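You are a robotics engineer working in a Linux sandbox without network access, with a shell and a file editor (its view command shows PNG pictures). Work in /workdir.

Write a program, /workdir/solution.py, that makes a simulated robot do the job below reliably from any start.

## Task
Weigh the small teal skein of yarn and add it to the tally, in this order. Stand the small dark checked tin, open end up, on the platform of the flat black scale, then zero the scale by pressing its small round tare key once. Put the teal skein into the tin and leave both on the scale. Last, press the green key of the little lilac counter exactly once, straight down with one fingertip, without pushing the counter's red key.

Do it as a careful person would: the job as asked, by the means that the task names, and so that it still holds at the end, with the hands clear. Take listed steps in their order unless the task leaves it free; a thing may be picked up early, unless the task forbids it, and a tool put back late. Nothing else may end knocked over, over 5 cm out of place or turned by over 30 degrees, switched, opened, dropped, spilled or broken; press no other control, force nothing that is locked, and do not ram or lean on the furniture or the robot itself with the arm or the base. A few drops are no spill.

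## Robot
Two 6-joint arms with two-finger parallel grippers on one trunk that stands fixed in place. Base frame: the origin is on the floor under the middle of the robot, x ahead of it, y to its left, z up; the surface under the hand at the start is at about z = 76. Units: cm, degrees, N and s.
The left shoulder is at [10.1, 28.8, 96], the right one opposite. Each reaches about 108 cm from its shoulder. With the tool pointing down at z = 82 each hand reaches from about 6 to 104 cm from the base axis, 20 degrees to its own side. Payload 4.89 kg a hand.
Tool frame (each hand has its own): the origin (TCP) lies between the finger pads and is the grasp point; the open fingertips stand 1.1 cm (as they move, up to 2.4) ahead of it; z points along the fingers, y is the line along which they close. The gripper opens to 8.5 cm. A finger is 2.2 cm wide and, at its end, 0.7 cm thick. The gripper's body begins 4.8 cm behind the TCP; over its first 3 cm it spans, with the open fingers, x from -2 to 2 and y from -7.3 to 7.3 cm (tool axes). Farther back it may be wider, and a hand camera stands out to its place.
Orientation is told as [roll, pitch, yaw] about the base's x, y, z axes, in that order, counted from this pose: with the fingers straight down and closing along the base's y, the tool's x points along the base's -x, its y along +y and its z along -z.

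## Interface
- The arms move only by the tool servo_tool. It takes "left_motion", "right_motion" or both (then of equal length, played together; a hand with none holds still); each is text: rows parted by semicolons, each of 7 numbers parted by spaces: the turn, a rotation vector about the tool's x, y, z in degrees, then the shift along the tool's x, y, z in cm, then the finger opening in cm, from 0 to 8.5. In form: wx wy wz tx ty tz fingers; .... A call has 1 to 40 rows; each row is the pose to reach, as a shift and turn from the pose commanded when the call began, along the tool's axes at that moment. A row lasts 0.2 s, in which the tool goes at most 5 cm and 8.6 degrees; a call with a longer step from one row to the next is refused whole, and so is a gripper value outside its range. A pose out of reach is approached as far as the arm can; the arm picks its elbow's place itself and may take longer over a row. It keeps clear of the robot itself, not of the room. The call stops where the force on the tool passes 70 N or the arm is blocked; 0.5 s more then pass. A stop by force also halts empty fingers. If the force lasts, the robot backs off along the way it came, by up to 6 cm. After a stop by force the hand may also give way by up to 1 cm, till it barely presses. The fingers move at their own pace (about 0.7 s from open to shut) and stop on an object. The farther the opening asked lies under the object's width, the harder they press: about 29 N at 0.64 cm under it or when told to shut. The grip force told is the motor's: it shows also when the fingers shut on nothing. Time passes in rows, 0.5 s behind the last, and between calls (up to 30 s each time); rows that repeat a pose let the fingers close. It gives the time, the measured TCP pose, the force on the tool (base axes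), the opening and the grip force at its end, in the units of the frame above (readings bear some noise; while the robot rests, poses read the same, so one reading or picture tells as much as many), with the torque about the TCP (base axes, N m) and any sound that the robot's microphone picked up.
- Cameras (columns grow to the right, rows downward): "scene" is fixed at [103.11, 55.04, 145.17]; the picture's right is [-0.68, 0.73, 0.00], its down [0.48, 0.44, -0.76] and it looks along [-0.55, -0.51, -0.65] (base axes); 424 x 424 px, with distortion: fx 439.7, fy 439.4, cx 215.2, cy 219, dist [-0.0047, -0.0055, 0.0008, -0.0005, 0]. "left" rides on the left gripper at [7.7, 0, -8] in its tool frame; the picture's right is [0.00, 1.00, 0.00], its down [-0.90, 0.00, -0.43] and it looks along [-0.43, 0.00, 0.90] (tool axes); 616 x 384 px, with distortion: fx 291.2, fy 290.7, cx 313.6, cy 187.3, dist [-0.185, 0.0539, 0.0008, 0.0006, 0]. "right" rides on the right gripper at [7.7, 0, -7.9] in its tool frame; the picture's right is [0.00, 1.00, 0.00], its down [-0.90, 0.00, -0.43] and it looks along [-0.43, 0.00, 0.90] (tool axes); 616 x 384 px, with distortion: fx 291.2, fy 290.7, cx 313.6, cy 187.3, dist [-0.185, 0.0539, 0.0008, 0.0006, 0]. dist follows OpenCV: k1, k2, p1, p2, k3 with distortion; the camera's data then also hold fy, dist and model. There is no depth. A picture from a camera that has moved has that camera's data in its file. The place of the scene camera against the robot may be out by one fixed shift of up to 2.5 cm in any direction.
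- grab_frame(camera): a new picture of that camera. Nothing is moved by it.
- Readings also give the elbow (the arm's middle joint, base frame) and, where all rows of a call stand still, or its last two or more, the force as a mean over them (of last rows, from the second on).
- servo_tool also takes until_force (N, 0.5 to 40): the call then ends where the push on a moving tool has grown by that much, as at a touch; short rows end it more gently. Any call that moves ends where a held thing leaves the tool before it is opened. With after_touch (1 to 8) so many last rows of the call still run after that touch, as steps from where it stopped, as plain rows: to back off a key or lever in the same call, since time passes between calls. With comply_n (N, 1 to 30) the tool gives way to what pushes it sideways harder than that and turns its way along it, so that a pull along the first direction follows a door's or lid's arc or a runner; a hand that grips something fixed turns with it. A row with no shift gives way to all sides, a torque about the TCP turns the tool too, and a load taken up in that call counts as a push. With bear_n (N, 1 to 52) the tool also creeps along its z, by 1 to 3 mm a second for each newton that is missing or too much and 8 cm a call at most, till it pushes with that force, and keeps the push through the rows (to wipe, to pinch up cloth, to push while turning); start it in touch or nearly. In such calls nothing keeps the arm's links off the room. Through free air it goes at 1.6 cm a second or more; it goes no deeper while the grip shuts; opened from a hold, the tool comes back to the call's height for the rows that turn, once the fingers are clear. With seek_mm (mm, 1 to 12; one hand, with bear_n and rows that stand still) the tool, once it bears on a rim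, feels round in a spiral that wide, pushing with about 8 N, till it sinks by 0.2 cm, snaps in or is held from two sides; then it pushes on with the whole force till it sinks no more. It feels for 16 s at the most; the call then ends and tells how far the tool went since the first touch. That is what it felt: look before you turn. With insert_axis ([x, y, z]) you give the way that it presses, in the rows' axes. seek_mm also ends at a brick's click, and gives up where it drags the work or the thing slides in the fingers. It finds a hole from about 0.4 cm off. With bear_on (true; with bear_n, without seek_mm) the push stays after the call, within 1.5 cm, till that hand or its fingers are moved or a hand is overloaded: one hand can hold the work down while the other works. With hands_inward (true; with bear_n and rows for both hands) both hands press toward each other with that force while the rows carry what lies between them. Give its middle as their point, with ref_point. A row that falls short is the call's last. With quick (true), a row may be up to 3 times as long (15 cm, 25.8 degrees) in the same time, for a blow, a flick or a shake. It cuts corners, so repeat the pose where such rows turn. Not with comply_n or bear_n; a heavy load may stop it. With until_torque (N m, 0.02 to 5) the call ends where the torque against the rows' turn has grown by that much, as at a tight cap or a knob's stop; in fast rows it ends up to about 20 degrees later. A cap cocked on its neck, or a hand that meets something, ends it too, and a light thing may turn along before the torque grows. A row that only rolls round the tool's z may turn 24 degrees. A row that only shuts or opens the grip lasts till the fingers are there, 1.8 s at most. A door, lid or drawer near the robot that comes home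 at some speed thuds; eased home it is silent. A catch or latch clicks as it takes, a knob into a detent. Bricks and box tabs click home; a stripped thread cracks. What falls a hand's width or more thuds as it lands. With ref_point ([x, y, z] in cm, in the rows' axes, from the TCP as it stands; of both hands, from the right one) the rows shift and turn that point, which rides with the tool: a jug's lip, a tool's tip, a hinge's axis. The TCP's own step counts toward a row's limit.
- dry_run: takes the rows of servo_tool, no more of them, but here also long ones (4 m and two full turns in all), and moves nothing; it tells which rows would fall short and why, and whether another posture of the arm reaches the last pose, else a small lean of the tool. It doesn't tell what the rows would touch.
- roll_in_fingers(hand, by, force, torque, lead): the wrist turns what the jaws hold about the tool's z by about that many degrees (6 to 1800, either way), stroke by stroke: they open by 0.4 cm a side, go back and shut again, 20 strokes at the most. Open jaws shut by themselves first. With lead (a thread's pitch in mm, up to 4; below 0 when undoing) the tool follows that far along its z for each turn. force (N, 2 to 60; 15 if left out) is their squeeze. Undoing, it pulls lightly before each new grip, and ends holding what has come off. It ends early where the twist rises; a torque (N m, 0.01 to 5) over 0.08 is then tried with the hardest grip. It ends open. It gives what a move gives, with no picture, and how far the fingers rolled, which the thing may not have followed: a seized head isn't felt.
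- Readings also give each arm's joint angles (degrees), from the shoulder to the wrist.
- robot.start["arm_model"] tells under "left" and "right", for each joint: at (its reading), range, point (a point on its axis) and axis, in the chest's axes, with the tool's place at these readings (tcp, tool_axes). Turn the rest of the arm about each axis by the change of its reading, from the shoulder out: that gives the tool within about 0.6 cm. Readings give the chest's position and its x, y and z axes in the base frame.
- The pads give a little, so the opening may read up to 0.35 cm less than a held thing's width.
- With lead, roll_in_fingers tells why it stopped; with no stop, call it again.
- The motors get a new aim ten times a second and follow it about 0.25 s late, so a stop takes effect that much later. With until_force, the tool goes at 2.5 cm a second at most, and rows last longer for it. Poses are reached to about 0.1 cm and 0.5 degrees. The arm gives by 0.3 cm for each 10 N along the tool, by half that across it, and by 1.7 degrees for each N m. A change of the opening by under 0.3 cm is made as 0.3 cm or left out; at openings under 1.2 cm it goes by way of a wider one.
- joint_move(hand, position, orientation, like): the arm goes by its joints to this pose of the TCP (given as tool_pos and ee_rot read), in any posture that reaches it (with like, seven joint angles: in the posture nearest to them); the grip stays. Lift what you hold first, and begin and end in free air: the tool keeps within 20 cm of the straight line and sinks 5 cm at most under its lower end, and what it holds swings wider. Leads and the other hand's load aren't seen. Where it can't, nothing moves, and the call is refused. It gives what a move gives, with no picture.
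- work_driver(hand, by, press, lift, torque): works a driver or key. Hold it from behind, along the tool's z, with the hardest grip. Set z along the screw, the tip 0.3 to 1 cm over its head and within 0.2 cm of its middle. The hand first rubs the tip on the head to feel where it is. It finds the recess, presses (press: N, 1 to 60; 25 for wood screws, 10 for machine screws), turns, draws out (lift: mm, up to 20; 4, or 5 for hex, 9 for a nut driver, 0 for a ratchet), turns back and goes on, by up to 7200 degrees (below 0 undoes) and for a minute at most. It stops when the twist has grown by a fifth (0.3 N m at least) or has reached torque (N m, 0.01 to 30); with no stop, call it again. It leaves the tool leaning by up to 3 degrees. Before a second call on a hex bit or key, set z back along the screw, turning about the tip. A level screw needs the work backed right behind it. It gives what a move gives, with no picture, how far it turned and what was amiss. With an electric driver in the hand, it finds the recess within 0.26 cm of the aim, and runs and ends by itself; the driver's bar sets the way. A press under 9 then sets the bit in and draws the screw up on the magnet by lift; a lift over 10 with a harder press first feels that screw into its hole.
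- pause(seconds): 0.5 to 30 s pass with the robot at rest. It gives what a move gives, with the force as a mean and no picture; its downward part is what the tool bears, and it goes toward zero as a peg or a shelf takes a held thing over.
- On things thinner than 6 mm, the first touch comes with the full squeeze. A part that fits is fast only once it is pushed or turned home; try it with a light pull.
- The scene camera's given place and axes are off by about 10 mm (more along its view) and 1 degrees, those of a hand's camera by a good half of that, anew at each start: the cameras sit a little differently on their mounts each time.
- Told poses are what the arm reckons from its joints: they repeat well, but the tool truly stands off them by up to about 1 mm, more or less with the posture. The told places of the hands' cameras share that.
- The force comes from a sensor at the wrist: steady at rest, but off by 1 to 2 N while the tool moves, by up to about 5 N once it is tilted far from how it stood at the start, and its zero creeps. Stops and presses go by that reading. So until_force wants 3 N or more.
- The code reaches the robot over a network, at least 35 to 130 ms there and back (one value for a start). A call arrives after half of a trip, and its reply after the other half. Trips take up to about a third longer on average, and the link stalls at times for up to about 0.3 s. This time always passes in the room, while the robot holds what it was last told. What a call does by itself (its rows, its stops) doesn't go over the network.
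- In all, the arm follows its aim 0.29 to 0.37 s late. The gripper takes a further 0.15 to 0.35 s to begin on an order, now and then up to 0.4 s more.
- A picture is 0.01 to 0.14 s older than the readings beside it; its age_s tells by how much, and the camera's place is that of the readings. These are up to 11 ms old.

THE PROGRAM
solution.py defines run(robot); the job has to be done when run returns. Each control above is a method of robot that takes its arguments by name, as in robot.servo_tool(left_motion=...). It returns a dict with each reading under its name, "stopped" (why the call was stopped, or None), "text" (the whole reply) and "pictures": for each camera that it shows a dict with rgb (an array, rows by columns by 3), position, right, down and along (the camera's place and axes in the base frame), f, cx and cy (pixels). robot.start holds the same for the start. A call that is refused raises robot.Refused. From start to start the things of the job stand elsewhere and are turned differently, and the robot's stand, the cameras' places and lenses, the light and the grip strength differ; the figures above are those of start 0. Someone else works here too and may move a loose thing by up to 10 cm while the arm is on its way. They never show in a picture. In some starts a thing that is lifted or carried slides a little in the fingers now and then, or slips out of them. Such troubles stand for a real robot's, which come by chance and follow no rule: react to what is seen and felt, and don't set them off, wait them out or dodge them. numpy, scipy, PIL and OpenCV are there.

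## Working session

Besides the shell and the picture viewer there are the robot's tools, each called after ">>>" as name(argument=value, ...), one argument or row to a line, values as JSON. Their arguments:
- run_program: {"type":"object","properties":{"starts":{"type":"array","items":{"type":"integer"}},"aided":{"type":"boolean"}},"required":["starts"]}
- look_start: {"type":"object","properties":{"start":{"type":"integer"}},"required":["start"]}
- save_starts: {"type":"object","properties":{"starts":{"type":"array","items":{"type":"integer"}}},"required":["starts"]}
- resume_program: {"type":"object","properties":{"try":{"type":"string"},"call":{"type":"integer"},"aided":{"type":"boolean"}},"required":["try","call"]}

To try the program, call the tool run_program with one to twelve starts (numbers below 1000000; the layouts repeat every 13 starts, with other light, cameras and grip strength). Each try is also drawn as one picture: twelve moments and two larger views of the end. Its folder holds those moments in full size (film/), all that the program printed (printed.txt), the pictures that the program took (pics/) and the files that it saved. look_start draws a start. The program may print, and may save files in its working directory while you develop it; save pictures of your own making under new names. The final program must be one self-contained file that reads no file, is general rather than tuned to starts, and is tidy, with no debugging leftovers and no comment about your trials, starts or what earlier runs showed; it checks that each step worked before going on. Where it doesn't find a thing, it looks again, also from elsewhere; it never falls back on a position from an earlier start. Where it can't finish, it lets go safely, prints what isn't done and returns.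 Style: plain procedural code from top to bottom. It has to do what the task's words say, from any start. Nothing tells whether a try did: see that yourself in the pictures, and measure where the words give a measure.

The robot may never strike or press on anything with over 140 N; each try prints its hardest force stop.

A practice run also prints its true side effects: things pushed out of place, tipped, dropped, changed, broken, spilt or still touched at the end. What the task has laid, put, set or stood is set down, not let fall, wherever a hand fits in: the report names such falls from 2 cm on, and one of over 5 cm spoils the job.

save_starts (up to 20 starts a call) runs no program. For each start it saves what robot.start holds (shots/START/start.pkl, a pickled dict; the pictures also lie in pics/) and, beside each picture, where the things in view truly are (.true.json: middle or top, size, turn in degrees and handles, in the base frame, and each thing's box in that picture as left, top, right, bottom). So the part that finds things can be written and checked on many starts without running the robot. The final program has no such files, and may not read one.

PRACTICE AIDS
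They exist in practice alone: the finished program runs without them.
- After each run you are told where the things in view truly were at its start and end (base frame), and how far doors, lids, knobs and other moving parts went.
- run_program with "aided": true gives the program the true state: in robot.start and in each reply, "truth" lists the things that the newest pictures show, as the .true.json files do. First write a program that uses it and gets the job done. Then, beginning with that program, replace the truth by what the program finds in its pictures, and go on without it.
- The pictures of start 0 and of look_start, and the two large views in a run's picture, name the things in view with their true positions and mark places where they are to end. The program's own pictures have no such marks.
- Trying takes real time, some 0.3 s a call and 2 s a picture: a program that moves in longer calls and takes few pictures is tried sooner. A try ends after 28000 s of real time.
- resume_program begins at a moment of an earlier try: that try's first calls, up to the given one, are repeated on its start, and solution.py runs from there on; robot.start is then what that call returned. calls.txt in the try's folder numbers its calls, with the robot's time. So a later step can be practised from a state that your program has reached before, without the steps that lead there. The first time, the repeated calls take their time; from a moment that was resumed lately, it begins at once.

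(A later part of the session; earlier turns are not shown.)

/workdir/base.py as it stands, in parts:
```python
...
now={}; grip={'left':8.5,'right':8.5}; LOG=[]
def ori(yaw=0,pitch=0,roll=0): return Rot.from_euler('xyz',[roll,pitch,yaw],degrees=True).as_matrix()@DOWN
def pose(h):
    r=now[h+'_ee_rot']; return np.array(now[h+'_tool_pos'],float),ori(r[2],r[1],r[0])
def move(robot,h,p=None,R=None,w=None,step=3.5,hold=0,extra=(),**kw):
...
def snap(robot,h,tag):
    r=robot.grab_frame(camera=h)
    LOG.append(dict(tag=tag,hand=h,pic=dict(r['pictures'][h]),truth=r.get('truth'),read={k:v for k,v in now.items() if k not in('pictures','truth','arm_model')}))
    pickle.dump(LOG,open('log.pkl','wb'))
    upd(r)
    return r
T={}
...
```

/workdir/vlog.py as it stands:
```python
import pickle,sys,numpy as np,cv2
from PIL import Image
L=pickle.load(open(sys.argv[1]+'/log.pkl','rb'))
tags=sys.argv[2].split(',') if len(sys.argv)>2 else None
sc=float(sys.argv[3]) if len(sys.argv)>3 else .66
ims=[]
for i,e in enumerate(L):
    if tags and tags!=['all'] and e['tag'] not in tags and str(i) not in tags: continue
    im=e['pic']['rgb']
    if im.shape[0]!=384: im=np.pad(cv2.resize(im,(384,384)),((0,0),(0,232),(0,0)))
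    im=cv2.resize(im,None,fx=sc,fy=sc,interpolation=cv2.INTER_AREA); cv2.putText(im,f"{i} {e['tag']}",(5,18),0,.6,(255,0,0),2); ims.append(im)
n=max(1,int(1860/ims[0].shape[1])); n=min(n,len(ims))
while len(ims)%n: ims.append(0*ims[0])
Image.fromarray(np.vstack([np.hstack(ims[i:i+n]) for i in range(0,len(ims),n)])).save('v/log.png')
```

>>> run_program(
  starts=[0,1,4,5],
  aided=true,
)

```text
start 0: the program ran to its end; ended at 109 s after 80 calls; force stops 0; side effects: none; picture: runs/003_start0/film.png
truly, at the start (base frame, cm): pin tin middle [53.9, 21.1, 78.2], turned 11.0 degrees; yarn scale pan top [76.8, -3.9, 77.8], turned -90.0 degrees; yarn scale tare button middle [66.4, -9.4, 77.9], slid to -0.0 (shut 0.0, open 0.2); mini skein middle [54.3, 8.7, 77.6], turned -13.0 degrees; pin tin top [53.9, 21.1, 76.4], turned 11.0 degrees; count key middle [72.2, 29.9, 78.6], slid to -0.0 (shut 0.0, open 0.3); zero key middle [72.2, 26.1, 78.6], slid to -0.0 (shut 0.0, open 0.3); knitting mill crank middle [63.0, 45.8, 93.7], turned to 0.0 degrees (shut 0.0, open 360.0); needle ring middle [63.0, 62.0, 100.0], turned to 0.0 degrees (shut 0.0, open 360.0); yarn guide middle [48.7, 59.2, 96.4], slid to -0.0 (shut 0.0, open 1.2); yarn ball middle [57.0, 40.0, 79.9], turned -145.0 degrees; winder core middle [55.5, -25.5, 79.2], turned to 0.0 degrees (shut 0.0, open 360.0); ball winder crank middle [49.4, -36.0, 83.2], turned to 0.0 degrees (shut 0.0, open 360.0); row counter middle [73.3, 28.1, 77.1], turned -90.0 degrees; yarn scale middle [75.0, -3.9, 76.9], turned -90.0 degrees; back shaft knob middle [91.8, 58.8, 90.6], slid to -0.0 (shut 0.0, open 3.5)
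truly, at the end (base frame, cm): pin tin middle [76.9, -3.8, 80.0], turned 11.0 degrees; yarn scale pan top [76.8, -3.9, 77.8], turned -90.0 degrees; yarn scale tare button middle [66.4, -9.4, 77.9], slid to -0.0 (shut 0.0, open 0.2); mini skein middle [77.9, -3.7, 81.6], turned -178.0 degrees; pin tin top [76.9, -3.8, 78.2], turned 11.0 degrees; count key middle [72.2, 29.9, 78.6], slid to -0.0 (shut 0.0, open 0.3); zero key middle [72.2, 26.1, 78.6], slid to -0.0 (shut 0.0, open 0.3); yarn scale middle [75.0, -3.9, 76.9], turned -90.0 degrees; crochet hook middle [75.3, 16.1, 76.5], turned -80.0 degrees; knitting mill crank middle [63.0, 45.8, 93.7], turned to 0.0 degrees (shut 0.0, open 360.0); carder crank middle [100.0, -17.9, 87.0], turned to 0.0 degrees (shut 0.0, open 360.0); winder core middle [55.5, -25.5, 79.2], turned to 0.0 degrees (shut 0.0, open 360.0); row counter middle [73.3, 28.1, 77.1], turned -90.0 degrees; yarn ball middle [57.0, 40.0, 79.9], turned -145.0 degrees; ball winder crank middle [49.4, -36.0, 83.2], turned to 0.0 degrees (shut 0.0, open 360.0)
truly, parts that move: yarn scale tare button slides from 0 (shut) to 2 (open) mm: -0 at the start, -0 to -0 on the way, -0 at the end; count key slides from 0 (shut) to 3 (open) mm: -0 at the start, -0 to -0 on the way, -0 at the end; zero key slides from 0 (shut) to 3 (open) mm: -0 at the start, -0 to -0 on the way, -0 at the end; knitting mill crank turns from 0 (shut) to 360 (open) degrees: 0 at the start, 0 to 0 on the way, 0 at the end; needle ring turns from 0 (shut) to 360 (open) degrees: 0 at the start, 0 to 0 on the way, 0 at the end; yarn guide slides from 0 (shut) to 12 (open) mm: -0 at the start, -0 to -0 on the way, -0 at the end; winder core turns from 0 (shut) to 360 (open) degrees: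 0 at the start, 0 to 0 on the way, 0 at the end; ball winder crank turns from 0 (shut) to 360 (open) degrees: 0 at the start, 0 to 0 on the way, 0 at the end
## {'name': 'pin tin', 'centre': [53.9, 21.2, 82.9], 'size': [7.6, 7.6, 4.5], 'yaw': 11.0, 'tilt': 0, 'foot_top_z': [80.6, 85.1]}
## {'name': 'pin tin', 'centre': [77.0, -3.7, 83.0], 'size': [7.6, 7.6, 4.5], 'yaw': 11.0, 'tilt': 0, 'foot_top_z': [80.7, 85.3]}
## {'name': 'pin tin', 'centre': [76.9, -3.8, 80.0], 'size': [7.6, 7.6, 4.5], 'yaw': 11.0, 'tilt': 0, 'foot_top_z': [77.8, 82.3]}
## None : [[1.0, 0.0, 0.0], [0.0, 1.0, 0.0], [0.0, 0.0, 1.0]]
heard: click
## 2.32 11.4 [54.33  8.68 78.9 ] {'name': 'mini skein', 'centre': [54.3, 8.8, 77.7], 'size': [6.8, 3.4, 3.3], 'yaw': -13.0, 'tilt': 0, 'foot_top_z': [76.0, 79.3]}
## [54.28  8.73 86.49] {'name': 'mini skein', 'centre': [54.3, 8.8, 85.2], 'size': [6.8, 3.4, 3.3], 'yaw': -13.0, 'tilt': 0, 'foot_top_z': [83.6, 86.9]}
## [76.92 -3.73 86.37] {'name': 'mini skein', 'centre': [76.9, -3.7, 85.1], 'size': [6.8, 3.4, 3.3], 'yaw': 0.0, 'tilt': 0, 'foot_top_z': [83.5, 86.8]} {'name': 'pin tin', 'centre': [76.9, -3.8, 80.0], 'size': [7.6, 7.6, 4.5], 'yaw': 11.0, 'tilt': 0, 'foot_top_z': [77.8, 82.3]}
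## [76.91 -3.75 85.2 ] [0.0, 0.0, 1.9] {'name': 'mini skein', 'centre': [76.9, -3.7, 84.0], 'size': [6.8, 3.4, 3.3], 'yaw': 0.0, 'tilt': 0, 'foot_top_z': [82.3, 85.6]} {'name': 'pin tin', 'centre': [76.9, -3.7, 80.1], 'size': [7.6, 7.6, 4.5], 'yaw': 11.0, 'tilt': 0, 'foot_top_z': [77.8, 82.3]}
## {'name': 'mini skein', 'centre': [77.9, -3.7, 81.6], 'size': [6.8, 3.4, 3.3], 'yaw': -178.0, 'tilt': 90, 'foot_top_z': [78.2, 85.0]} {'name': 'pin tin', 'centre': [76.9, -3.8, 80.0], 'size': [7.6, 7.6, 4.5], 'yaw': 11.0, 'tilt': 0, 'foot_top_z': [77.8, 82.3]}

start 1: the program ran to its end; ended at 107 s after 80 calls; force stops 0; side effects: none; picture: runs/003_start1/film.png
truly, at the start (base frame, cm): pin tin middle [50.8, 16.8, 78.2], turned -122.0 degrees; yarn scale pan top [66.8, -10.1, 77.8], turned -90.0 degrees; yarn scale tare button middle [56.4, -15.6, 77.9], slid to -0.0 (shut 0.0, open 0.2); mini skein middle [41.4, 2.2, 77.6], turned -176.0 degrees; pin tin top [50.8, 16.8, 76.4], turned -122.0 degrees; count key middle [62.2, 23.7, 78.6], slid to -0.0 (shut 0.0, open 0.3); zero key middle [62.2, 19.9, 78.6], slid to -0.0 (shut 0.0, open 0.3); knitting mill crank middle [53.0, 40.8, 93.7], turned to 0.0 degrees (shut 0.0, open 360.0); back shaft knob middle [81.8, 52.6, 90.6], slid to -0.0 (shut 0.0, open 3.5); front shaft knob middle [85.2, 51.2, 90.6], slid to -0.0 (shut 0.0, open 3.5); row counter middle [63.3, 21.9, 77.1], turned -90.0 degrees; yarn ball middle [47.0, 35.0, 79.9], turned -145.0 degrees; loom beater middle [92.0, 51.9, 92.4], turned to 0.0 degrees (shut 0.0, open 32.0); table loom middle [92.5, 51.9, 91.0], turned 90.0 degrees; crochet hook middle [65.3, 9.9, 76.5], turned -80.0 degrees; yarn scale middle [65.0, -10.1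, 76.9], turned -90.0 degrees
truly, at the end (base frame, cm): pin tin middle [66.8, -10.1, 80.0], turned -119.0 degrees; yarn scale pan top [66.8, -10.1, 77.8], turned -90.0 degrees; yarn scale tare button middle [56.4, -15.6, 77.9], slid to -0.0 (shut 0.0, open 0.2); mini skein middle [67.6, -9.5, 81.6], turned 37.0 degrees; pin tin top [66.8, -10.1, 78.2], turned -119.0 degrees; count key middle [62.2, 23.7, 78.6], slid to -0.0 (shut 0.0, open 0.3); zero key middle [62.2, 19.9, 78.6], slid to -0.0 (shut 0.0, open 0.3); yarn scale middle [65.0, -10.1, 76.9], turned -90.0 degrees; knitting mill crank middle [53.0, 40.8, 93.7], turned to 0.0 degrees (shut 0.0, open 360.0); needle ring middle [53.0, 57.0, 100.0], turned to 0.0 degrees (shut 0.0, open 360.0); crochet hook middle [65.3, 9.9, 76.5], turned -80.0 degrees; carder crank middle [90.0, -22.9, 87.0], turned to 0.0 degrees (shut 0.0, open 360.0); winder core middle [45.5, -30.5, 79.2], turned to 0.0 degrees (shut 0.0, open 360.0); row counter middle [63.3, 21.9, 77.1], turned -90.0 degrees; yarn ball middle [47.0, 35.0, 79.9], turned -145.0 degrees; wool lock middle [103.0, -1.0, 77.2], turned -87.0 degrees
truly, parts that move: yarn scale tare button slides from 0 (shut) to 2 (open) mm: -0 at the start, -0 to -0 on the way, -0 at the end; count key slides from 0 (shut) to 3 (open) mm: -0 at the start, -0 to -0 on the way, -0 at the end; zero key slides from 0 (shut) to 3 (open) mm: -0 at the start, -0 to -0 on the way, -0 at the end; knitting mill crank turns from 0 (shut) to 360 (open) degrees: 0 at the start, 0 to 0 on the way, 0 at the end; back shaft knob slides from 0 (shut) to 35 (open) mm: -0 at the start, -0 to -0 on the way, -0 at the end; front shaft knob slides from 0 (shut) to 35 (open) mm: -0 at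 the start, -0 to -0 on the way, -0 at the end; loom beater turns from 0 (shut) to 32 (open) degrees: 0 at the start, 0 to 0 on the way, 0 at the end; winder core turns from 0 (shut) to 360 (open) degrees: 0 at the start, 0 to 0 on the way, 0 at the end
## {'name': 'pin tin', 'centre': [50.8, 16.8, 82.9], 'size': [7.6, 7.6, 4.5], 'yaw': -122.0, 'tilt': 0, 'foot_top_z': [80.6, 85.1]}
## {'name': 'pin tin', 'centre': [66.8, -10.1, 82.9], 'size': [7.6, 7.6, 4.5], 'yaw': -122.0, 'tilt': 0, 'foot_top_z': [80.6, 85.2]}
## {'name': 'pin tin', 'centre': [66.8, -10.1, 80.0], 'size': [7.6, 7.6, 4.5], 'yaw': -122.0, 'tilt': 0, 'foot_top_z': [77.8, 82.3]}
## None : [[1.0, 0.0, 0.0], [0.0, 1.0, 0.0], [0.0, 0.0, 1.0]]
heard: click
## 2.39 12.6 [41.4   2.21 78.92] {'name': 'mini skein', 'centre': [41.4, 2.2, 77.7], 'size': [6.8, 3.4, 3.3], 'yaw': -176.0, 'tilt': 0, 'foot_top_z': [76.0, 79.3]}
## [41.44  2.22 86.48] {'name': 'mini skein', 'centre': [41.4, 2.2, 85.2], 'size': [6.8, 3.4, 3.3], 'yaw': -176.0, 'tilt': 0, 'foot_top_z': [83.5, 86.8]}
## [ 66.88 -10.05  86.49] {'name': 'mini skein', 'centre': [66.9, -10.1, 85.2], 'size': [6.8, 3.4, 3.3], 'yaw': -180.0, 'tilt': 0, 'foot_top_z': [83.5, 86.9]} {'name': 'pin tin', 'centre': [66.8, -10.1, 80.0], 'size': [7.6, 7.6, 4.5], 'yaw': -122.0, 'tilt': 0, 'foot_top_z': [77.8, 82.3]}
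## [ 66.87 -10.03  85.24] [0.3, -1.0, 0.4] {'name': 'mini skein', 'centre': [66.8, -10.0, 84.0], 'size': [6.8, 3.4, 3.3], 'yaw': -180.0, 'tilt': 0, 'foot_top_z': [82.3, 85.6]} {'name': 'pin tin', 'centre': [66.8, -10.1, 80.0], 'size': [7.6, 7.6, 4.5], 'yaw': -122.0, 'tilt': 0, 'foot_top_z': [77.8, 82.3]}
## {'name': 'mini skein', 'centre': [67.6, -9.5, 81.6], 'size': [6.8, 3.4, 3.3], 'yaw': 37.0, 'tilt': 90, 'foot_top_z': [78.2, 85.0]} {'name': 'pin tin', 'centre': [66.8, -10.1, 80.0], 'size': [7.6, 7.6, 4.5], 'yaw': -119.0, 'tilt': 0, 'foot_top_z': [77.8, 82.3]}

start 4: the program ran to its end; ended at 110 s after 80 calls; force stops 0; side effects: none; picture: runs/003_start4/film.png
truly, at the start (base frame, cm): pin tin middle [61.5, 21.9, 78.2], turned 80.0 degrees; yarn scale pan top [76.8, 0.1, 77.8], turned -90.0 degrees; yarn scale tare button middle [66.4, -5.4, 77.9], slid to -0.0 (shut 0.0, open 0.2); mini skein middle [51.2, 14.4, 77.6], turned -122.0 degrees; pin tin top [61.5, 21.9, 76.4], turned 80.0 degrees; count key middle [72.2, 33.9, 78.6], slid to -0.0 (shut 0.0, open 0.3); zero key middle [72.2, 30.1, 78.6], slid to -0.0 (shut 0.0, open 0.3); knitting mill crank middle [63.0, 45.8, 93.7], turned to 0.0 degrees (shut 0.0, open 360.0); needle ring middle [63.0, 62.0, 100.0], turned to 0.0 degrees (shut 0.0, open 360.0); yarn ball middle [57.0, 40.0, 79.9], turned -145.0 degrees; row counter middle [73.3, 32.1, 77.1], turned -90.0 degrees; winder core middle [55.5, -25.5, 79.2], turned to 0.0 degrees (shut 0.0, open 360.0); yarn scale middle [75.0, 0.1, 76.9], turned -90.0 degrees; crochet hook middle [75.3, 20.1, 76.5], turned -80.0 degrees; ball winder crank middle [49.4, -36.0, 83.2], turned to 0.0 degrees (shut 0.0, open 360.0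); back shaft knob middle [91.8, 62.8, 90.6], slid to -0.0 (shut 0.0, open 3.5)
truly, at the end (base frame, cm): pin tin middle [76.8, 0.1, 80.0], turned 78.0 degrees; yarn scale pan top [76.8, 0.1, 77.8], turned -90.0 degrees; yarn scale tare button middle [66.4, -5.4, 77.9], slid to -0.0 (shut 0.0, open 0.2); mini skein middle [76.3, -0.1, 81.9], turned -176.0 degrees; pin tin top [76.8, 0.1, 78.2], turned 78.0 degrees; count key middle [72.2, 33.9, 78.6], slid to -0.0 (shut 0.0, open 0.3); zero key middle [72.2, 30.1, 78.6], slid to -0.0 (shut 0.0, open 0.3); yarn scale middle [75.0, 0.1, 76.9], turned -90.0 degrees; crochet hook middle [75.3, 20.1, 76.5], turned -80.0 degrees; knitting mill crank middle [63.0, 45.8, 93.7], turned to 0.0 degrees (shut 0.0, open 360.0); carder crank middle [100.0, -17.9, 87.0], turned to 0.0 degrees (shut 0.0, open 360.0); row counter middle [73.3, 32.1, 77.1], turned -90.0 degrees; yarn ball middle [57.0, 40.0, 79.9], turned -145.0 degrees; wool lock middle [113.0, 4.0, 77.2], turned -87.0 degrees
truly, parts that move: yarn scale tare button slides from 0 (shut) to 2 (open) mm: -0 at the start, -0 to -0 on the way, -0 at the end; count key slides from 0 (shut) to 3 (open) mm: -0 at the start, -0 to -0 on the way, -0 at the end; zero key slides from 0 (shut) to 3 (open) mm: -0 at the start, -0 to -0 on the way, -0 at the end; knitting mill crank turns from 0 (shut) to 360 (open) degrees: 0 at the start, 0 to 0 on the way, 0 at the end; needle ring turns from 0 (shut) to 360 (open) degrees: 0 at the start, 0 to 0 on the way, 0 at the end; winder core turns from 0 (shut) to 360 (open) degrees: 0 at the start, 0 to 0 on the way, 0 at the end; ball winder crank turns from 0 (shut) to 360 (open) degrees: 0 at the start, 0 to 0 on the way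, 0 at the end; back shaft knob slides from 0 (shut) to 35 (open) mm: -0 at the start, -0 to -0 on the way, -0 at the end
## {'name': 'pin tin', 'centre': [61.5, 21.9, 83.0], 'size': [7.6, 7.6, 4.5], 'yaw': 80.0, 'tilt': 0, 'foot_top_z': [80.7, 85.2]}
## {'name': 'pin tin', 'centre': [76.7, 0.0, 82.9], 'size': [7.6, 7.6, 4.5], 'yaw': 77.0, 'tilt': 0, 'foot_top_z': [80.7, 85.2]}
## {'name': 'pin tin', 'centre': [76.8, 0.1, 80.0], 'size': [7.6, 7.6, 4.5], 'yaw': 77.0, 'tilt': 0, 'foot_top_z': [77.8, 82.3]}
## None : [[1.0, 0.0, 0.0], [0.0, 1.0, 0.0], [0.0, 0.0, 1.0]]
heard: click
## 2.4 12.9 [51.27 14.31 78.9 ] {'name': 'mini skein', 'centre': [51.3, 14.3, 77.7], 'size': [6.8, 3.4, 3.3], 'yaw': -122.0, 'tilt': 0, 'foot_top_z': [76.0, 79.3]}
## [51.18 14.5  86.53] {'name': 'mini skein', 'centre': [51.2, 14.5, 85.3], 'size': [6.8, 3.4, 3.3], 'yaw': -122.0, 'tilt': 0, 'foot_top_z': [83.6, 86.9]}
## [ 7.680e+01 -2.000e-02  8.652e+01] {'name': 'mini skein', 'centre': [76.8, 0.0, 85.3], 'size': [6.8, 3.4, 3.3], 'yaw': -180.0, 'tilt': 0, 'foot_top_z': [83.6, 86.9]} {'name': 'pin tin', 'centre': [76.8, 0.1, 80.0], 'size': [7.6, 7.6, 4.5], 'yaw': 77.0, 'tilt': 0, 'foot_top_z': [77.8, 82.3]}
## [7.673e+01 1.000e-02 8.521e+01] [-0.1, 0.3, 0.1] {'name': 'mini skein', 'centre': [76.8, 0.0, 84.0], 'size': [6.8, 3.4, 3.3], 'yaw': -180.0, 'tilt': 0, 'foot_top_z': [82.3, 85.6]} {'name': 'pin tin', 'centre': [76.8, 0.1, 80.1], 'size': [7.6, 7.6, 4.5], 'yaw': 77.0, 'tilt': 0, 'foot_top_z': [77.8, 82.3]}
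## {'name': 'mini skein', 'centre': [76.3, -0.1, 81.9], 'size': [6.8, 3.4, 3.3], 'yaw': -176.0, 'tilt': 53, 'foot_top_z': [78.2, 85.6]} {'name': 'pin tin', 'centre': [76.8, 0.1, 80.0], 'size': [7.6, 7.6, 4.5], 'yaw': 78.0, 'tilt': 0, 'foot_top_z': [77.8, 82.3]}

start 5: the program ran to its end; ended at 102 s after 80 calls; force stops 0; side effects: none; picture: runs/003_start5/film.png
truly, at the start (base frame, cm): pin tin middle [48.5, 14.8, 78.2], turned -54.0 degrees; yarn scale pan top [71.8, -11.7, 77.8], turned -90.0 degrees; yarn scale tare button middle [61.4, -17.2, 77.9], slid to -0.0 (shut 0.0, open 0.2); mini skein middle [65.8, 1.1, 77.6], turned -167.0 degrees; pin tin top [48.5, 14.8, 76.4], turned -54.0 degrees; count key middle [67.2, 22.1, 78.6], slid to -0.0 (shut 0.0, open 0.3); zero key middle [67.2, 18.3, 78.6], slid to -0.0 (shut 0.0, open 0.3); knitting mill crank middle [58.0, 40.8, 93.7], turned to 0.0 degrees (shut 0.0, open 360.0); needle ring middle [58.0, 57.0, 100.0], turned to 0.0 degrees (shut 0.0, open 360.0); yarn ball middle [52.0, 35.0, 79.9], turned -145.0 degrees; row counter middle [68.3, 20.3, 77.1], turned -90.0 degrees; winder core middle [50.5, -30.5, 79.2], turned to 0.0 degrees (shut 0.0, open 360.0); ball winder crank middle [44.4, -41.0, 83.2], turned to 0.0 degrees (shut 0.0, open 360.0); crochet hook middle [70.3, 8.3, 76.5], turned -80.0 degrees; yarn scale middle [70.0, -11.7, 76.9], turned -90.0 degrees; back shaft knob middle [86.8, 51.0, 90.6], slid to -0.0 (shut 0.0, open 3.5)
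truly, at the end (base frame, cm): pin tin middle [71.8, -11.7, 80.0], turned -54.0 degrees; yarn scale pan top [71.8, -11.7, 77.8], turned -90.0 degrees; yarn scale tare button middle [61.4, -17.2, 77.9], slid to -0.0 (shut 0.0, open 0.2); mini skein middle [72.8, -11.7, 81.6], turned -2.0 degrees; pin tin top [71.8, -11.7, 78.2], turned -54.0 degrees; count key middle [67.2, 22.1, 78.6], slid to -0.0 (shut 0.0, open 0.3); zero key middle [67.2, 18.3, 78.6], slid to -0.0 (shut 0.0, open 0.3); yarn scale middle [70.0, -11.7, 76.9], turned -90.0 degrees; knitting mill crank middle [58.0, 40.8, 93.7], turned to 0.0 degrees (shut 0.0, open 360.0); crochet hook middle [70.3, 8.3, 76.5], turned -80.0 degrees; needle ring middle [58.0, 57.0, 100.0], turned to 0.0 degrees (shut 0.0, open 360.0); carder crank middle [95.0, -22.9, 87.0], turned to 0.0 degrees (shut 0.0, open 360.0); winder core middle [50.5, -30.5, 79.2], turned to 0.0 degrees (shut 0.0, open 360.0); row counter middle [68.3, 20.3, 77.1], turned -90.0 degrees; yarn ball middle [52.0, 35.0, 79.9], turned -145.0 degrees; ball winder crank middle [44.4, -41.0, 83.2], turned to 0.0 degrees (shut 0.0, open 360.0)
truly, parts that move: yarn scale tare button slides from 0 (shut) to 2 (open) mm: -0 at the start, -0 to -0 on the way, -0 at the end; count key slides from 0 (shut) to 3 (open) mm: -0 at the start, -0 to -0 on the way, -0 at the end; zero key slides from 0 (shut) to 3 (open) mm: -0 at the start, -0 to -0 on the way, -0 at the end; knitting mill crank turns from 0 (shut) to 360 (open) degrees: 0 at the start, 0 to 0 on the way, 0 at the end; needle ring turns from 0 (shut) to 360 (open) degrees: 0 at the start, 0 to 0 on the way, 0 at the end; winder core turns from 0 (shut) to 360 (open) degrees: 0 at the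 start, 0 to 0 on the way, 0 at the end; ball winder crank turns from 0 (shut) to 360 (open) degrees: 0 at the start, 0 to 0 on the way, 0 at the end; back shaft knob slides from 0 (shut) to 35 (open) mm: -0 at the start, -0 to -0 on the way, -0 at the end
## {'name': 'pin tin', 'centre': [48.4, 14.8, 83.0], 'size': [7.6, 7.6, 4.5], 'yaw': -54.0, 'tilt': 0, 'foot_top_z': [80.8, 85.3]}
## {'name': 'pin tin', 'centre': [71.7, -11.7, 82.9], 'size': [7.6, 7.6, 4.5], 'yaw': -54.0, 'tilt': 0, 'foot_top_z': [80.7, 85.2]}
## {'name': 'pin tin', 'centre': [71.7, -11.7, 80.0], 'size': [7.6, 7.6, 4.5], 'yaw': -54.0, 'tilt': 0, 'foot_top_z': [77.8, 82.3]}
## None : [[1.0, 0.0, -0.0001], [0.0, 1.0, 0.0], [0.0001, 0.0, 1.0]]
heard: click
## 2.45 13.4 [65.76  1.16 78.91] {'name': 'mini skein', 'centre': [65.8, 1.2, 77.7], 'size': [6.8, 3.4, 3.3], 'yaw': -167.0, 'tilt': 0, 'foot_top_z': [76.0, 79.3]}
## [65.85  1.05 86.51] {'name': 'mini skein', 'centre': [65.9, 1.1, 85.2], 'size': [6.8, 3.4, 3.3], 'yaw': -167.0, 'tilt': 0, 'foot_top_z': [83.6, 86.9]}
## [ 71.77 -11.73  86.46] {'name': 'mini skein', 'centre': [71.8, -11.8, 85.2], 'size': [6.8, 3.4, 3.3], 'yaw': -180.0, 'tilt': 0, 'foot_top_z': [83.5, 86.9]} {'name': 'pin tin', 'centre': [71.7, -11.7, 80.0], 'size': [7.6, 7.6, 4.5], 'yaw': -54.0, 'tilt': 0, 'foot_top_z': [77.8, 82.3]}
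## [ 71.81 -11.68  85.23] [0.3, 0.6, 1.2] {'name': 'mini skein', 'centre': [71.8, -11.7, 84.0], 'size': [6.8, 3.4, 3.3], 'yaw': -180.0, 'tilt': 0, 'foot_top_z': [82.3, 85.6]} {'name': 'pin tin', 'centre': [71.8, -11.7, 80.1], 'size': [7.6, 7.6, 4.5], 'yaw': -54.0, 'tilt': 0, 'foot_top_z': [77.8, 82.3]}
## {'name': 'mini skein', 'centre': [72.8, -11.7, 81.6], 'size': [6.8, 3.4, 3.3], 'yaw': -2.0, 'tilt': 90, 'foot_top_z': [78.2, 85.0]} {'name': 'pin tin', 'centre': [71.8, -11.7, 80.0], 'size': [7.6, 7.6, 4.5], 'yaw': -54.0, 'tilt': 0, 'foot_top_z': [77.8, 82.3]}
```

```bash
cd /workdir; python3 vlog.py runs/003_start4 0,1,2,3,4,5,6,7,tare_before,tare_after,sk_grip,sk_over,sk_in,sk_open,sk_done 0.6; tail -12 runs/003_start1/calls.txt; grep -h "stop stop" runs/003_start*/moves.txt | cut -c1-150; grep -h "79.5\]" runs/003_start*/moves.txt | cut -c1-200;  grep -h "left" runs/003_start4/moves.txt | tail -5| cut -c1-200
```

```text
69 95.5 s grab_frame
70 96.8 s servo_tool
71 96.8 s grab_frame
72 100.0 s servo_tool
73 100.0 s grab_frame
74 102.2 s servo_tool
75 102.2 s grab_frame
76 103.6 s servo_tool
77 103.7 s grab_frame
78 105.2 s servo_tool
79 106.7 s servo_tool
80 106.8 s grab_frame
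right to [76.8 -3.9 80. ] at [76.89, -3.87, 80.61] [0.3, -0.2, -0.1] F [-0.2, 0.0, 1.2] w 7.57 22.4 stop stopped in row 15 (right hand): the force on 
right to [76.9 -3.8 80.7] at [76.91, -3.75, 85.2] [0.1, -0.1, 0.2] F [0.0, 0.0, 1.9] w 2.32 11.5 stop stopped in row 7 (right hand): the force on the 
right to [ 66.8 -10.1  80. ] at [66.85, -10.07, 80.67] [-0.3, -0.1, 0.1] F [0.5, -0.7, 1.3] w 7.57 20.7 stop stopped in row 14 (right hand): the force
right to [ 66.8 -10.1  80.7] at [66.87, -10.03, 85.24] [-0.2, 0.0, 0.3] F [0.3, -1.0, 0.4] w 2.39 13.0 stop stopped in row 7 (right hand): the force o
right to [76.8  0.1 80. ] at [76.8, 0.16, 80.58] [0.0, 0.0, 0.4] F [-0.3, -0.1, 1.2] w 7.39 17.7 stop stopped in row 14 (right hand): the force on the
right to [76.8  0.1 80.7] at [76.73, 0.01, 85.21] [0.0, -0.1, 0.1] F [-0.1, 0.3, 0.1] w 2.4 12.5 stop stopped in row 9 (right hand): the force on the 
right to [ 71.8 -11.7  80. ] at [71.77, -11.73, 80.59] [-0.3, 0.1, 0.0] F [0.3, 0.3, 1.0] w 7.6 21.4 stop stopped in row 14 (right hand): the force on
right to [ 71.7 -11.7  80.7] at [71.81, -11.68, 85.23] [-0.1, 0.2, 0.0] F [0.3, 0.6, 1.2] w 2.45 13.2 stop stopped in row 8 (right hand): the force on
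right to [66.4 -9.4 79.5] at [66.39, -9.4, 82.13] [0.1, 0.2, -0.1] F [-0.2, 0.5, -0.6] w 0.0 24.0 stop None None t 85.5
right to [ 56.4 -15.6  79.5] at [56.36, -15.58, 82.25] [0.0, -0.2, 0.1] F [-0.2, -0.3, 0.2] w 0.0 25.9 stop None None t 83.0
right to [66.4 -5.4 79.5] at [66.39, -5.44, 82.19] [-0.1, 0.1, 0.4] F [0.4, 0.1, 0.3] w 0.0 20.0 stop None None t 85.2
right to [ 61.4 -17.2  79.5] at [61.42, -17.2, 82.2] [0.1, 0.1, 0.0] F [0.4, 0.3, -0.1] w 0.0 28.9 stop None None t 80.3
left to [ 56.  10. 100.] at [55.96, 10.01, 99.94] [-18.1, 0.0, 0.5] F [0.4, -0.8, -0.5] w 8.51 0.0 stop None None t 24.3
left to [72.2 29.3 92. ] at [72.26, 29.22, 91.91] [-0.1, 0.3, -0.1] F [0.0, 0.3, -0.3] w 8.51 0.1 stop None None t 26.7
left to [72.2 29.3 85. ] at [72.21, 29.27, 85.06] [0.2, -0.3, -0.1] F [-0.2, 0.2, 0.2] w 8.51 0.1 stop None None t 27.9
left to [ 52.  10. 115.] at [51.99, 10.2, 115.06] [-0.1, 0.0, 0.0] F [0.5, 0.2, -0.1] w 8.51 0.0 stop None None t 31.1
left to [ 45.  40. 115.] at [45.08, 39.89, 114.98] [-0.3, 0.0, 0.0] F [-0.1, 0.0, 0.1] w 8.51 0.0 stop None None t 33.7
```

View /workdir/v/log.png

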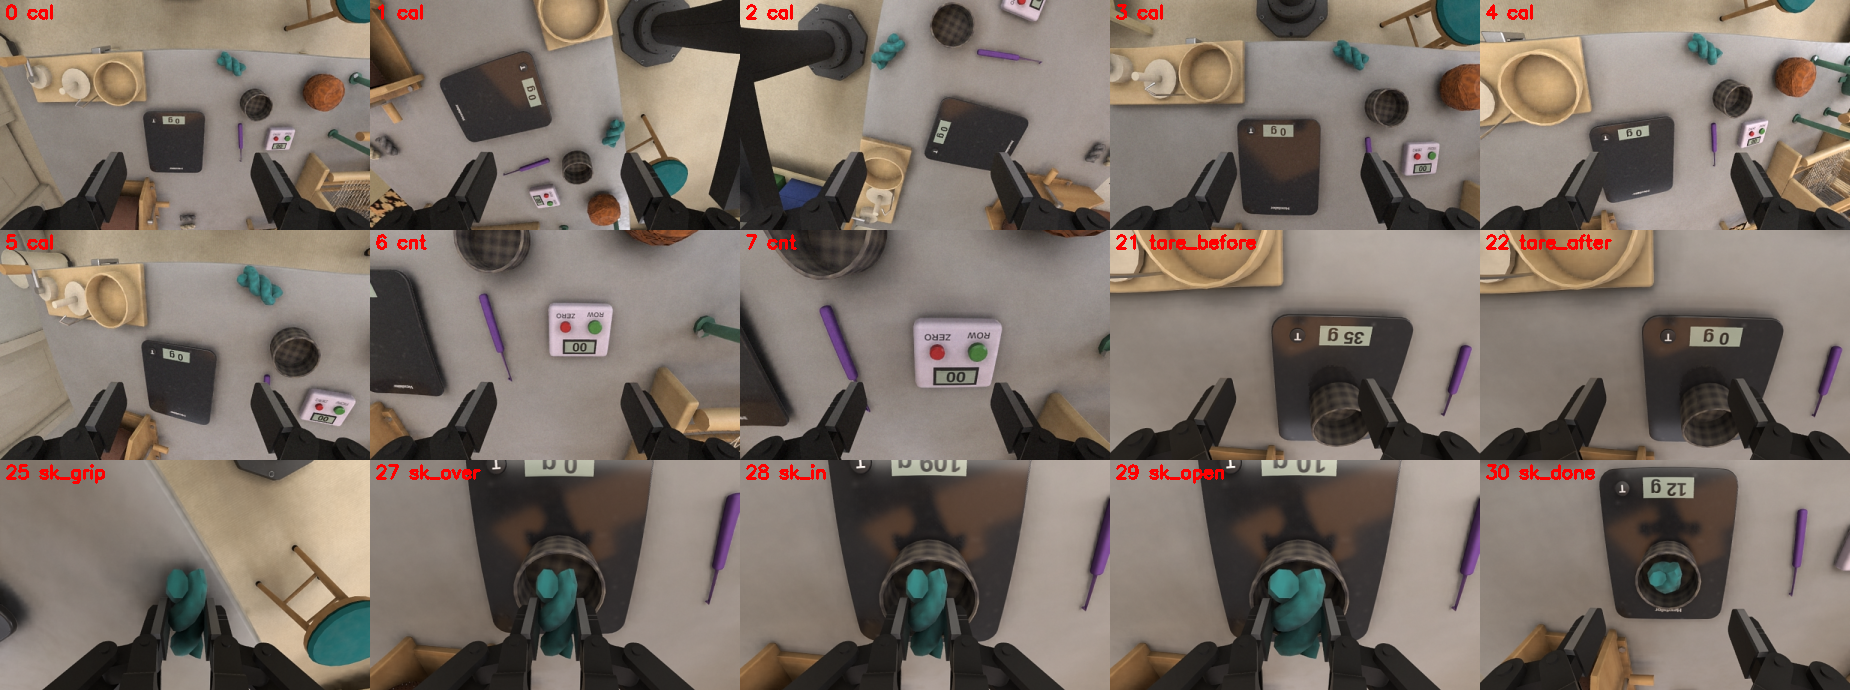

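```bash
cd /workdir; cat > e3.py <<'E'
def run(robot):
    now.update(robot.pause(seconds=.5)); h='right'
    p=pose(h)[0]
    move(robot,h,[p[0]-.08,p[1],85.3])
    for i in range(12):
        r=move(robot,h,pose(h)[0]-[0,0,.15],hold=2)
        if r[h+'_force'][2]>14: break
    snap(robot,h,'push'); print(T['mini skein'],T['pin tin'])
    move(robot,h,[p[0],p[1],90])
    for a in(35,45):
        for yaw in(0,45,90):
            R=ori(yaw,-a); r=move(robot,h,[p[0],p[1],92],R); print(a,yaw,r[h+'_joint angles'])
    r=robot.dry_run(right_motion='0 0 0 -60 0 0 2'); print({k:v for k,v in r.items() if k!='truth'})
    r=robot.dry_run(right_motion='0 0 0 -1 0 0 2'); print({k:v for k,v in r.items() if k!='truth'})
    move(robot,h,[50,-30,110],ori())
    h='left'
    k=np.array([62.2,23.7,78.9])
    move(robot,h,[k[0],k[1]-4.6,110]);move(robot,h,[k[0],k[1]-4.6,80.4])
    r=move(robot,h,hold=2,bear_n=7); print({k:v for k,v in r.items() if k not in('truth','text') and 'right' not in k}); print(r['text'].split('chest axes')[-1])
    r=move(robot,h,[k[0],k[1]-4.6,86]); print(r['text'].split('chest axes')[-1]); snap(robot,h,'c')
E
cat base.py e3.py > solution.py
```

```text
(no output)
```

>>> resume_program(
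  try="003_start1",
  call=73,
  aided=true,
)

```text
start 1: the program ran to its end; ended at 145 s after 30 calls; force stops 0; side effects: none; picture: runs/004_start1/film.png
truly, at the start (base frame, cm): pin tin middle [50.8, 16.8, 78.2], turned -122.0 degrees; yarn scale pan top [66.8, -10.1, 77.8], turned -90.0 degrees; yarn scale tare button middle [56.4, -15.6, 77.9], slid to -0.0 (shut 0.0, open 0.2); mini skein middle [41.4, 2.2, 77.6], turned -176.0 degrees; pin tin top [50.8, 16.8, 76.4], turned -122.0 degrees; count key middle [62.2, 23.7, 78.6], slid to -0.0 (shut 0.0, open 0.3); zero key middle [62.2, 19.9, 78.6], slid to -0.0 (shut 0.0, open 0.3); knitting mill crank middle [53.0, 40.8, 93.7], turned to 0.0 degrees (shut 0.0, open 360.0); back shaft knob middle [81.8, 52.6, 90.6], slid to -0.0 (shut 0.0, open 3.5); front shaft knob middle [85.2, 51.2, 90.6], slid to -0.0 (shut 0.0, open 3.5); row counter middle [63.3, 21.9, 77.1], turned -90.0 degrees; yarn ball middle [47.0, 35.0, 79.9], turned -145.0 degrees; loom beater middle [92.0, 51.9, 92.4], turned to 0.0 degrees (shut 0.0, open 32.0); table loom middle [92.5, 51.9, 91.0], turned 90.0 degrees; crochet hook middle [65.3, 9.9, 76.5], turned -80.0 degrees; yarn scale middle [65.0, -10.1, 76.9], turned -90.0 degrees
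truly, at the end (base frame, cm): pin tin middle [66.8, -10.1, 80.0], turned -122.0 degrees; yarn scale pan top [66.8, -10.1, 77.8], turned -90.0 degrees; yarn scale tare button middle [56.4, -15.6, 77.9], slid to -0.0 (shut 0.0, open 0.2); mini skein middle [66.7, -10.1, 83.9], turned -180.0 degrees; pin tin top [66.8, -10.1, 78.2], turned -122.0 degrees; count key middle [62.2, 23.7, 78.6], slid to -0.0 (shut 0.0, open 0.3); zero key middle [62.2, 19.9, 78.6], slid to -0.0 (shut 0.0, open 0.3); row counter middle [63.3, 21.9, 77.1], turned -90.0 degrees; crochet hook middle [65.3, 9.9, 76.5], turned -80.0 degrees; yarn ball middle [47.0, 35.0, 79.9], turned -145.0 degrees; knitting mill crank middle [53.0, 40.8, 93.7], turned to 0.0 degrees (shut 0.0, open 360.0); yarn scale middle [65.0, -10.1, 76.9], turned -90.0 degrees; ball winder crank middle [39.4, -41.0, 83.2], turned to 0.0 degrees (shut 0.0, open 360.0); winder core middle [45.5, -30.5, 79.2], turned to 0.0 degrees (shut 0.0, open 360.0); needle ring middle [53.0, 57.0, 100.0], turned to 0.0 degrees (shut 0.0, open 360.0); table loom middle [92.5, 51.9, 91.0], turned 90.0 degrees
truly, parts that move: yarn scale tare button slides from 0 (shut) to 2 (open) mm: -0 at the start, -0 to -0 on the way, -0 at the end; count key slides from 0 (shut) to 3 (open) mm: -0 at the start, -0 to 1.2 on the way, -0 at the end; zero key slides from 0 (shut) to 3 (open) mm: -0 at the start, -0 to -0 on the way, -0 at the end; knitting mill crank turns from 0 (shut) to 360 (open) degrees: 0 at the start, 0 to 0 on the way, 0 at the end; back shaft knob slides from 0 (shut) to 35 (open) mm: -0 at the start, -0 to -0 on the way, -0 at the end; front shaft knob slides from 0 (shut) to 35 (open) mm: -0 at the start, -0 to -0 on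 the way, -0 at the end; loom beater turns from 0 (shut) to 32 (open) degrees: 0 at the start, 0 to 0 on the way, 0 at the end; winder core turns from 0 (shut) to 360 (open) degrees: 0 at the start, 0 to 0 on the way, 0 at the end
.9, 70.3, -30.1]
right to [ 66.85 -10.02  92.  ] at [66.89, -10.06, 92.06] [0.3, -35.1, 89.7] F [-0.1, 0.8, 0.9] w 8.51 0.0 stop None None t 126.0
35 90 [4.3, 27.8, 0.0, 96.7, 127.4, 55.0, -84.6]
right to [ 66.85 -10.02  92.  ] at [66.9, -9.98, 92.01] [-0.3, -45.1, 0.4] F [-0.6, 0.8, -0.2] w 8.49 0.1 stop None None t 129.3
45 0 [21.9, 29.4, 0.0, 112.2, 184.6, 105.3, 15.6]
right to [ 66.85 -10.02  92.  ] at [66.8, -10.03, 92.04] [0.0, -45.3, 44.8] F [-0.3, 1.2, 0.1] w 8.51 0.1 stop None None t 131.4
45 45 [7.4, 26.8, 0.0, 115.8, 181.3, 64.5, -28.2]
right to [ 66.85 -10.02  92.  ] at [66.85, -10.02, 91.98] [0.7, -44.9, 89.5] F [-0.5, 0.7, 0.5] w 8.51 0.1 stop None None t 133.7
45 90 [1.4, 28.9, 0.0, 99.3, 129.1, 45.1, -88.1]
{'stopped': None, 'text': 'right hand would fall short: row 1 (row 1: joint 3 at its end (1 is at the shoulder); short by 10.1 cm and 0.0 degrees; no clear posture reaches the last pose from here)', 'right hand would fall short': 'row 1 (row 1: joint 3 at its end (1 is at the shoulder); short by 10.1 cm and 0.0 degrees; no clear posture reaches the last pose from here)', 'pictures': {}}
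{'stopped': None, 'text': 'every row is in reach', 'every row is in reach': '', 'pictures': {}}
right to [ 50. -30. 110.] at [49.97, -29.98, 109.93] [-0.1, -0.2, 0.0] F [0.3, -0.4, -0.6] w 8.51 0.0 stop None None t 137.5
left to [ 62.2  19.1 110. ] at [62.21, 19.05, 109.94] [0.3, 0.1, 0.1] F [-0.9, 0.4, 0.1] w 8.51 0.1 stop None None t 140.0
left to [62.2 19.1 80.4] at [62.22, 19.15, 80.47] [0.3, 0.2, 0.1] F [-0.8, 0.2, 0.5] w 8.51 0.1 stop None None t 142.5
left to [62.22 19.15 80.47] at [62.24, 19.14, 79.8] [0.4, 0.0, 0.1] F [-0.8, -0.3, 1.7] w 8.51 0.0 stop None None t 143.8
{'stopped': None, 'clock': 143.8, 'left_tool_pos': [62.24, 19.14, 79.8], 'left_ee_rot': [0.4, 0.0, 0.1], 'left_force': [-0.8, -0.3, 1.7], 'left_mean force': [-0.85, -0.3, 0.9], 'left_torque': [0.07, -0.13, 0.0], 'left_gripper_width': 8.51, 'left_gripper_force': 0.0, 'left_joint angles': [9.5, 31.4, 0.0, 104.8, 136.0, 90.4, 9.7], 'left_elbow': [27.71, 37.7, 132.33], "left joints allow a turn about the tool's z of": [180.0, -160.0], 'chest position': [0.01, -0.01, 96.0], 'chest axes': [[1.0, 0.0, 0.0], [0.0, 1.0, 0.0], [0.0, 0.0, 1.0]], 'pictures': {}}
: [[1.0, 0.0, 0.0], [0.0, 1.0, 0.0], [0.0, 0.0, 1.0]]
left to [62.2 19.1 86. ] at [62.16, 19.18, 85.94] [0.3, 0.1, 0.1] F [-0.5, 0.1, -0.5] w 8.51 0.1 stop None None t 144.9
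: [[1.0, 0.0, -0.0001], [0.0, 1.0, 0.0], [0.0001, 0.0, 1.0]]
```

```bash
cd /workdir; head -16 runs/004_start1/printed.txt | cut -c1-330 | sed -n '1,2p;12,15p'; cat > e3.py <<'E'
def run(robot):
    now.update(robot.pause(seconds=.5)); h='right'; grip[h]=2.0
    p=pose(h)[0]
    move(robot,h,[p[0]-.08,p[1],85.3])
    for i in range(10):
        r=move(robot,h,pose(h)[0]-[0,0,.15],hold=2)
        if r[h+'_force'][2]>12: break
    snap(robot,h,'push'); print(T['mini skein'],T['pin tin'])
E
cat base.py e3.py > solution.py
```

```text
right to [ 66.77 -10.02  85.3 ] at [66.73, -10.02, 85.25] [-0.2, 0.0, 0.3] F [0.6, -0.7, 0.3] w 8.49 0.1 stop None None t 102.8
right to [ 66.73 -10.02  85.1 ] at [66.74, -10.02, 85.13] [-0.2, 0.0, 0.3] F [0.4, -0.8, -0.1] w 8.49 0.1 stop None None t 104.1
right to [ 66.74 -10.    83.6 ] at [66.72, -10.02, 83.68] [-0.2, 0.0, 0.3] F [0.7, -1.1, 0.0] w 8.49 0.1 stop None None t 117.2
right to [ 66.72 -10.02  83.53] at [66.74, -10.02, 83.45] [-0.2, 0.0, 0.3] F [0.0, -0.4, -0.3] w 8.49 0.0 stop None None t 118.5
{'name': 'mini skein', 'centre': [66.7, -10.1, 83.9], 'size': [6.8, 3.4, 3.3], 'yaw': -180.0, 'tilt': 0, 'foot_top_z': [82.3, 85.6]} {'name': 'pin tin', 'centre': [66.8, -10.1, 80.0], 'size': [7.6, 7.6, 4.5], 'yaw': -122.0, 'tilt': 0, 'foot_top_z': [77.8, 82.3]}
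right to [ 66.85 -10.02  90.  ] at [66.87, -10.09, 90.06] [-0.2, 0.0, 0.3] F [-0.1, -0.7, -0.4] w 8.51 0.2 stop None None t 119.7
```

>>> resume_program(
  try="003_start1",
  call=73,
  aided=true,
)

```text
start 1: the program ran to its end; ended at 109 s after 8 calls; force stops 0; side effects: teal skein is still touched; picture: runs/005_start1/film.png
truly, at the start (base frame, cm): pin tin middle [50.8, 16.8, 78.2], turned -122.0 degrees; yarn scale pan top [66.8, -10.1, 77.8], turned -90.0 degrees; yarn scale tare button middle [56.4, -15.6, 77.9], slid to -0.0 (shut 0.0, open 0.2); mini skein middle [41.4, 2.2, 77.6], turned -176.0 degrees; pin tin top [50.8, 16.8, 76.4], turned -122.0 degrees; count key middle [62.2, 23.7, 78.6], slid to -0.0 (shut 0.0, open 0.3); zero key middle [62.2, 19.9, 78.6], slid to -0.0 (shut 0.0, open 0.3); knitting mill crank middle [53.0, 40.8, 93.7], turned to 0.0 degrees (shut 0.0, open 360.0); back shaft knob middle [81.8, 52.6, 90.6], slid to -0.0 (shut 0.0, open 3.5); front shaft knob middle [85.2, 51.2, 90.6], slid to -0.0 (shut 0.0, open 3.5); row counter middle [63.3, 21.9, 77.1], turned -90.0 degrees; yarn ball middle [47.0, 35.0, 79.9], turned -145.0 degrees; loom beater middle [92.0, 51.9, 92.4], turned to 0.0 degrees (shut 0.0, open 32.0); table loom middle [92.5, 51.9, 91.0], turned 90.0 degrees; crochet hook middle [65.3, 9.9, 76.5], turned -80.0 degrees; yarn scale middle [65.0, -10.1, 76.9], turned -90.0 degrees
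truly, at the end (base frame, cm): pin tin middle [66.9, -10.0, 80.0], turned -122.0 degrees; yarn scale pan top [66.8, -10.1, 77.8], turned -90.0 degrees; yarn scale tare button middle [56.4, -15.6, 77.9], slid to -0.0 (shut 0.0, open 0.2); mini skein middle [66.8, -10.0, 83.9], turned -180.0 degrees; pin tin top [66.9, -10.0, 78.2], turned -122.0 degrees; count key middle [62.2, 23.7, 78.6], slid to -0.0 (shut 0.0, open 0.3); zero key middle [62.2, 19.9, 78.6], slid to -0.0 (shut 0.0, open 0.3); yarn scale middle [65.0, -10.1, 76.9], turned -90.0 degrees; crochet hook middle [65.3, 9.9, 76.5], turned -80.0 degrees; knitting mill crank middle [53.0, 40.8, 93.7], turned to 0.0 degrees (shut 0.0, open 360.0); needle ring middle [53.0, 57.0, 100.0], turned to 0.0 degrees (shut 0.0, open 360.0); yarn guide middle [38.7, 54.2, 96.4], slid to -0.0 (shut 0.0, open 1.2); carder crank middle [90.0, -22.9, 87.0], turned to 0.0 degrees (shut 0.0, open 360.0); winder core middle [45.5, -30.5, 79.2], turned to 0.0 degrees (shut 0.0, open 360.0); row counter middle [63.3, 21.9, 77.1], turned -90.0 degrees; yarn ball middle [47.0, 35.0, 79.9], turned -145.0 degrees
truly, parts that move: yarn scale tare button slides from 0 (shut) to 2 (open) mm: -0 at the start, -0 to -0 on the way, -0 at the end; count key slides from 0 (shut) to 3 (open) mm: -0 at the start, -0 to -0 on the way, -0 at the end; zero key slides from 0 (shut) to 3 (open) mm: -0 at the start, -0 to -0 on the way, -0 at the end; knitting mill crank turns from 0 (shut) to 360 (open) degrees: 0 at the start, 0 to 0 on the way, 0 at the end; back shaft knob slides from 0 (shut) to 35 (open) mm: -0 at the start, -0 to -0 on the way, -0 at the end; front shaft knob slides from 0 (shut) to 35 (open) mm: -0 at the start, -0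 to -0 on the way, -0 at the end; loom beater turns from 0 (shut) to 32 (open) degrees: 0 at the start, 0 to 0 on the way, 0 at the end; needle ring turns from 0 (shut) to 360 (open) degrees: 0 at the start, 0 to 0 on the way, 0 at the end
right to [ 66.79 -10.03  85.3 ] at [66.73, -10.08, 85.31] [-0.2, 0.0, 0.3] F [0.4, -0.3, -0.1] w 2.39 12.9 stop None None t 102.0
right to [ 66.73 -10.08  85.16] at [66.72, -10.07, 85.21] [-0.1, 0.0, 0.3] F [1.0, 0.0, 1.4] w 2.39 12.9 stop None None t 103.4
right to [ 66.72 -10.07  85.06] at [66.73, -10.06, 85.21] [0.0, 0.0, 0.3] F [0.4, -0.5, 4.5] w 2.39 13.5 stop None None t 104.7
right to [ 66.73 -10.06  85.06] at [66.77, -10.04, 85.2] [0.0, -0.1, 0.3] F [0.1, -0.7, 8.8] w 2.39 13.0 stop None None t 106.0
right to [ 66.77 -10.04  85.05] at [66.82, -10.01, 85.26] [0.0, -0.2, 0.3] F [-1.1, -0.9, 10.5] w 2.39 13.9 stop None None t 107.3
right to [ 66.82 -10.01  85.11] at [66.82, -10.01, 85.25] [0.0, -0.3, 0.3] F [1.0, -0.2, 14.2] w 2.39 13.4 stop None None t 108.6
{'name': 'mini skein', 'centre': [66.8, -10.0, 83.9], 'size': [6.8, 3.4, 3.3], 'yaw': -180.0, 'tilt': 0, 'foot_top_z': [82.3, 85.6]} {'name': 'pin tin', 'centre': [66.9, -10.0, 80.0], 'size': [7.6, 7.6, 4.5], 'yaw': -122.0, 'tilt': 0, 'foot_top_z': [77.8, 82.3]}
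```

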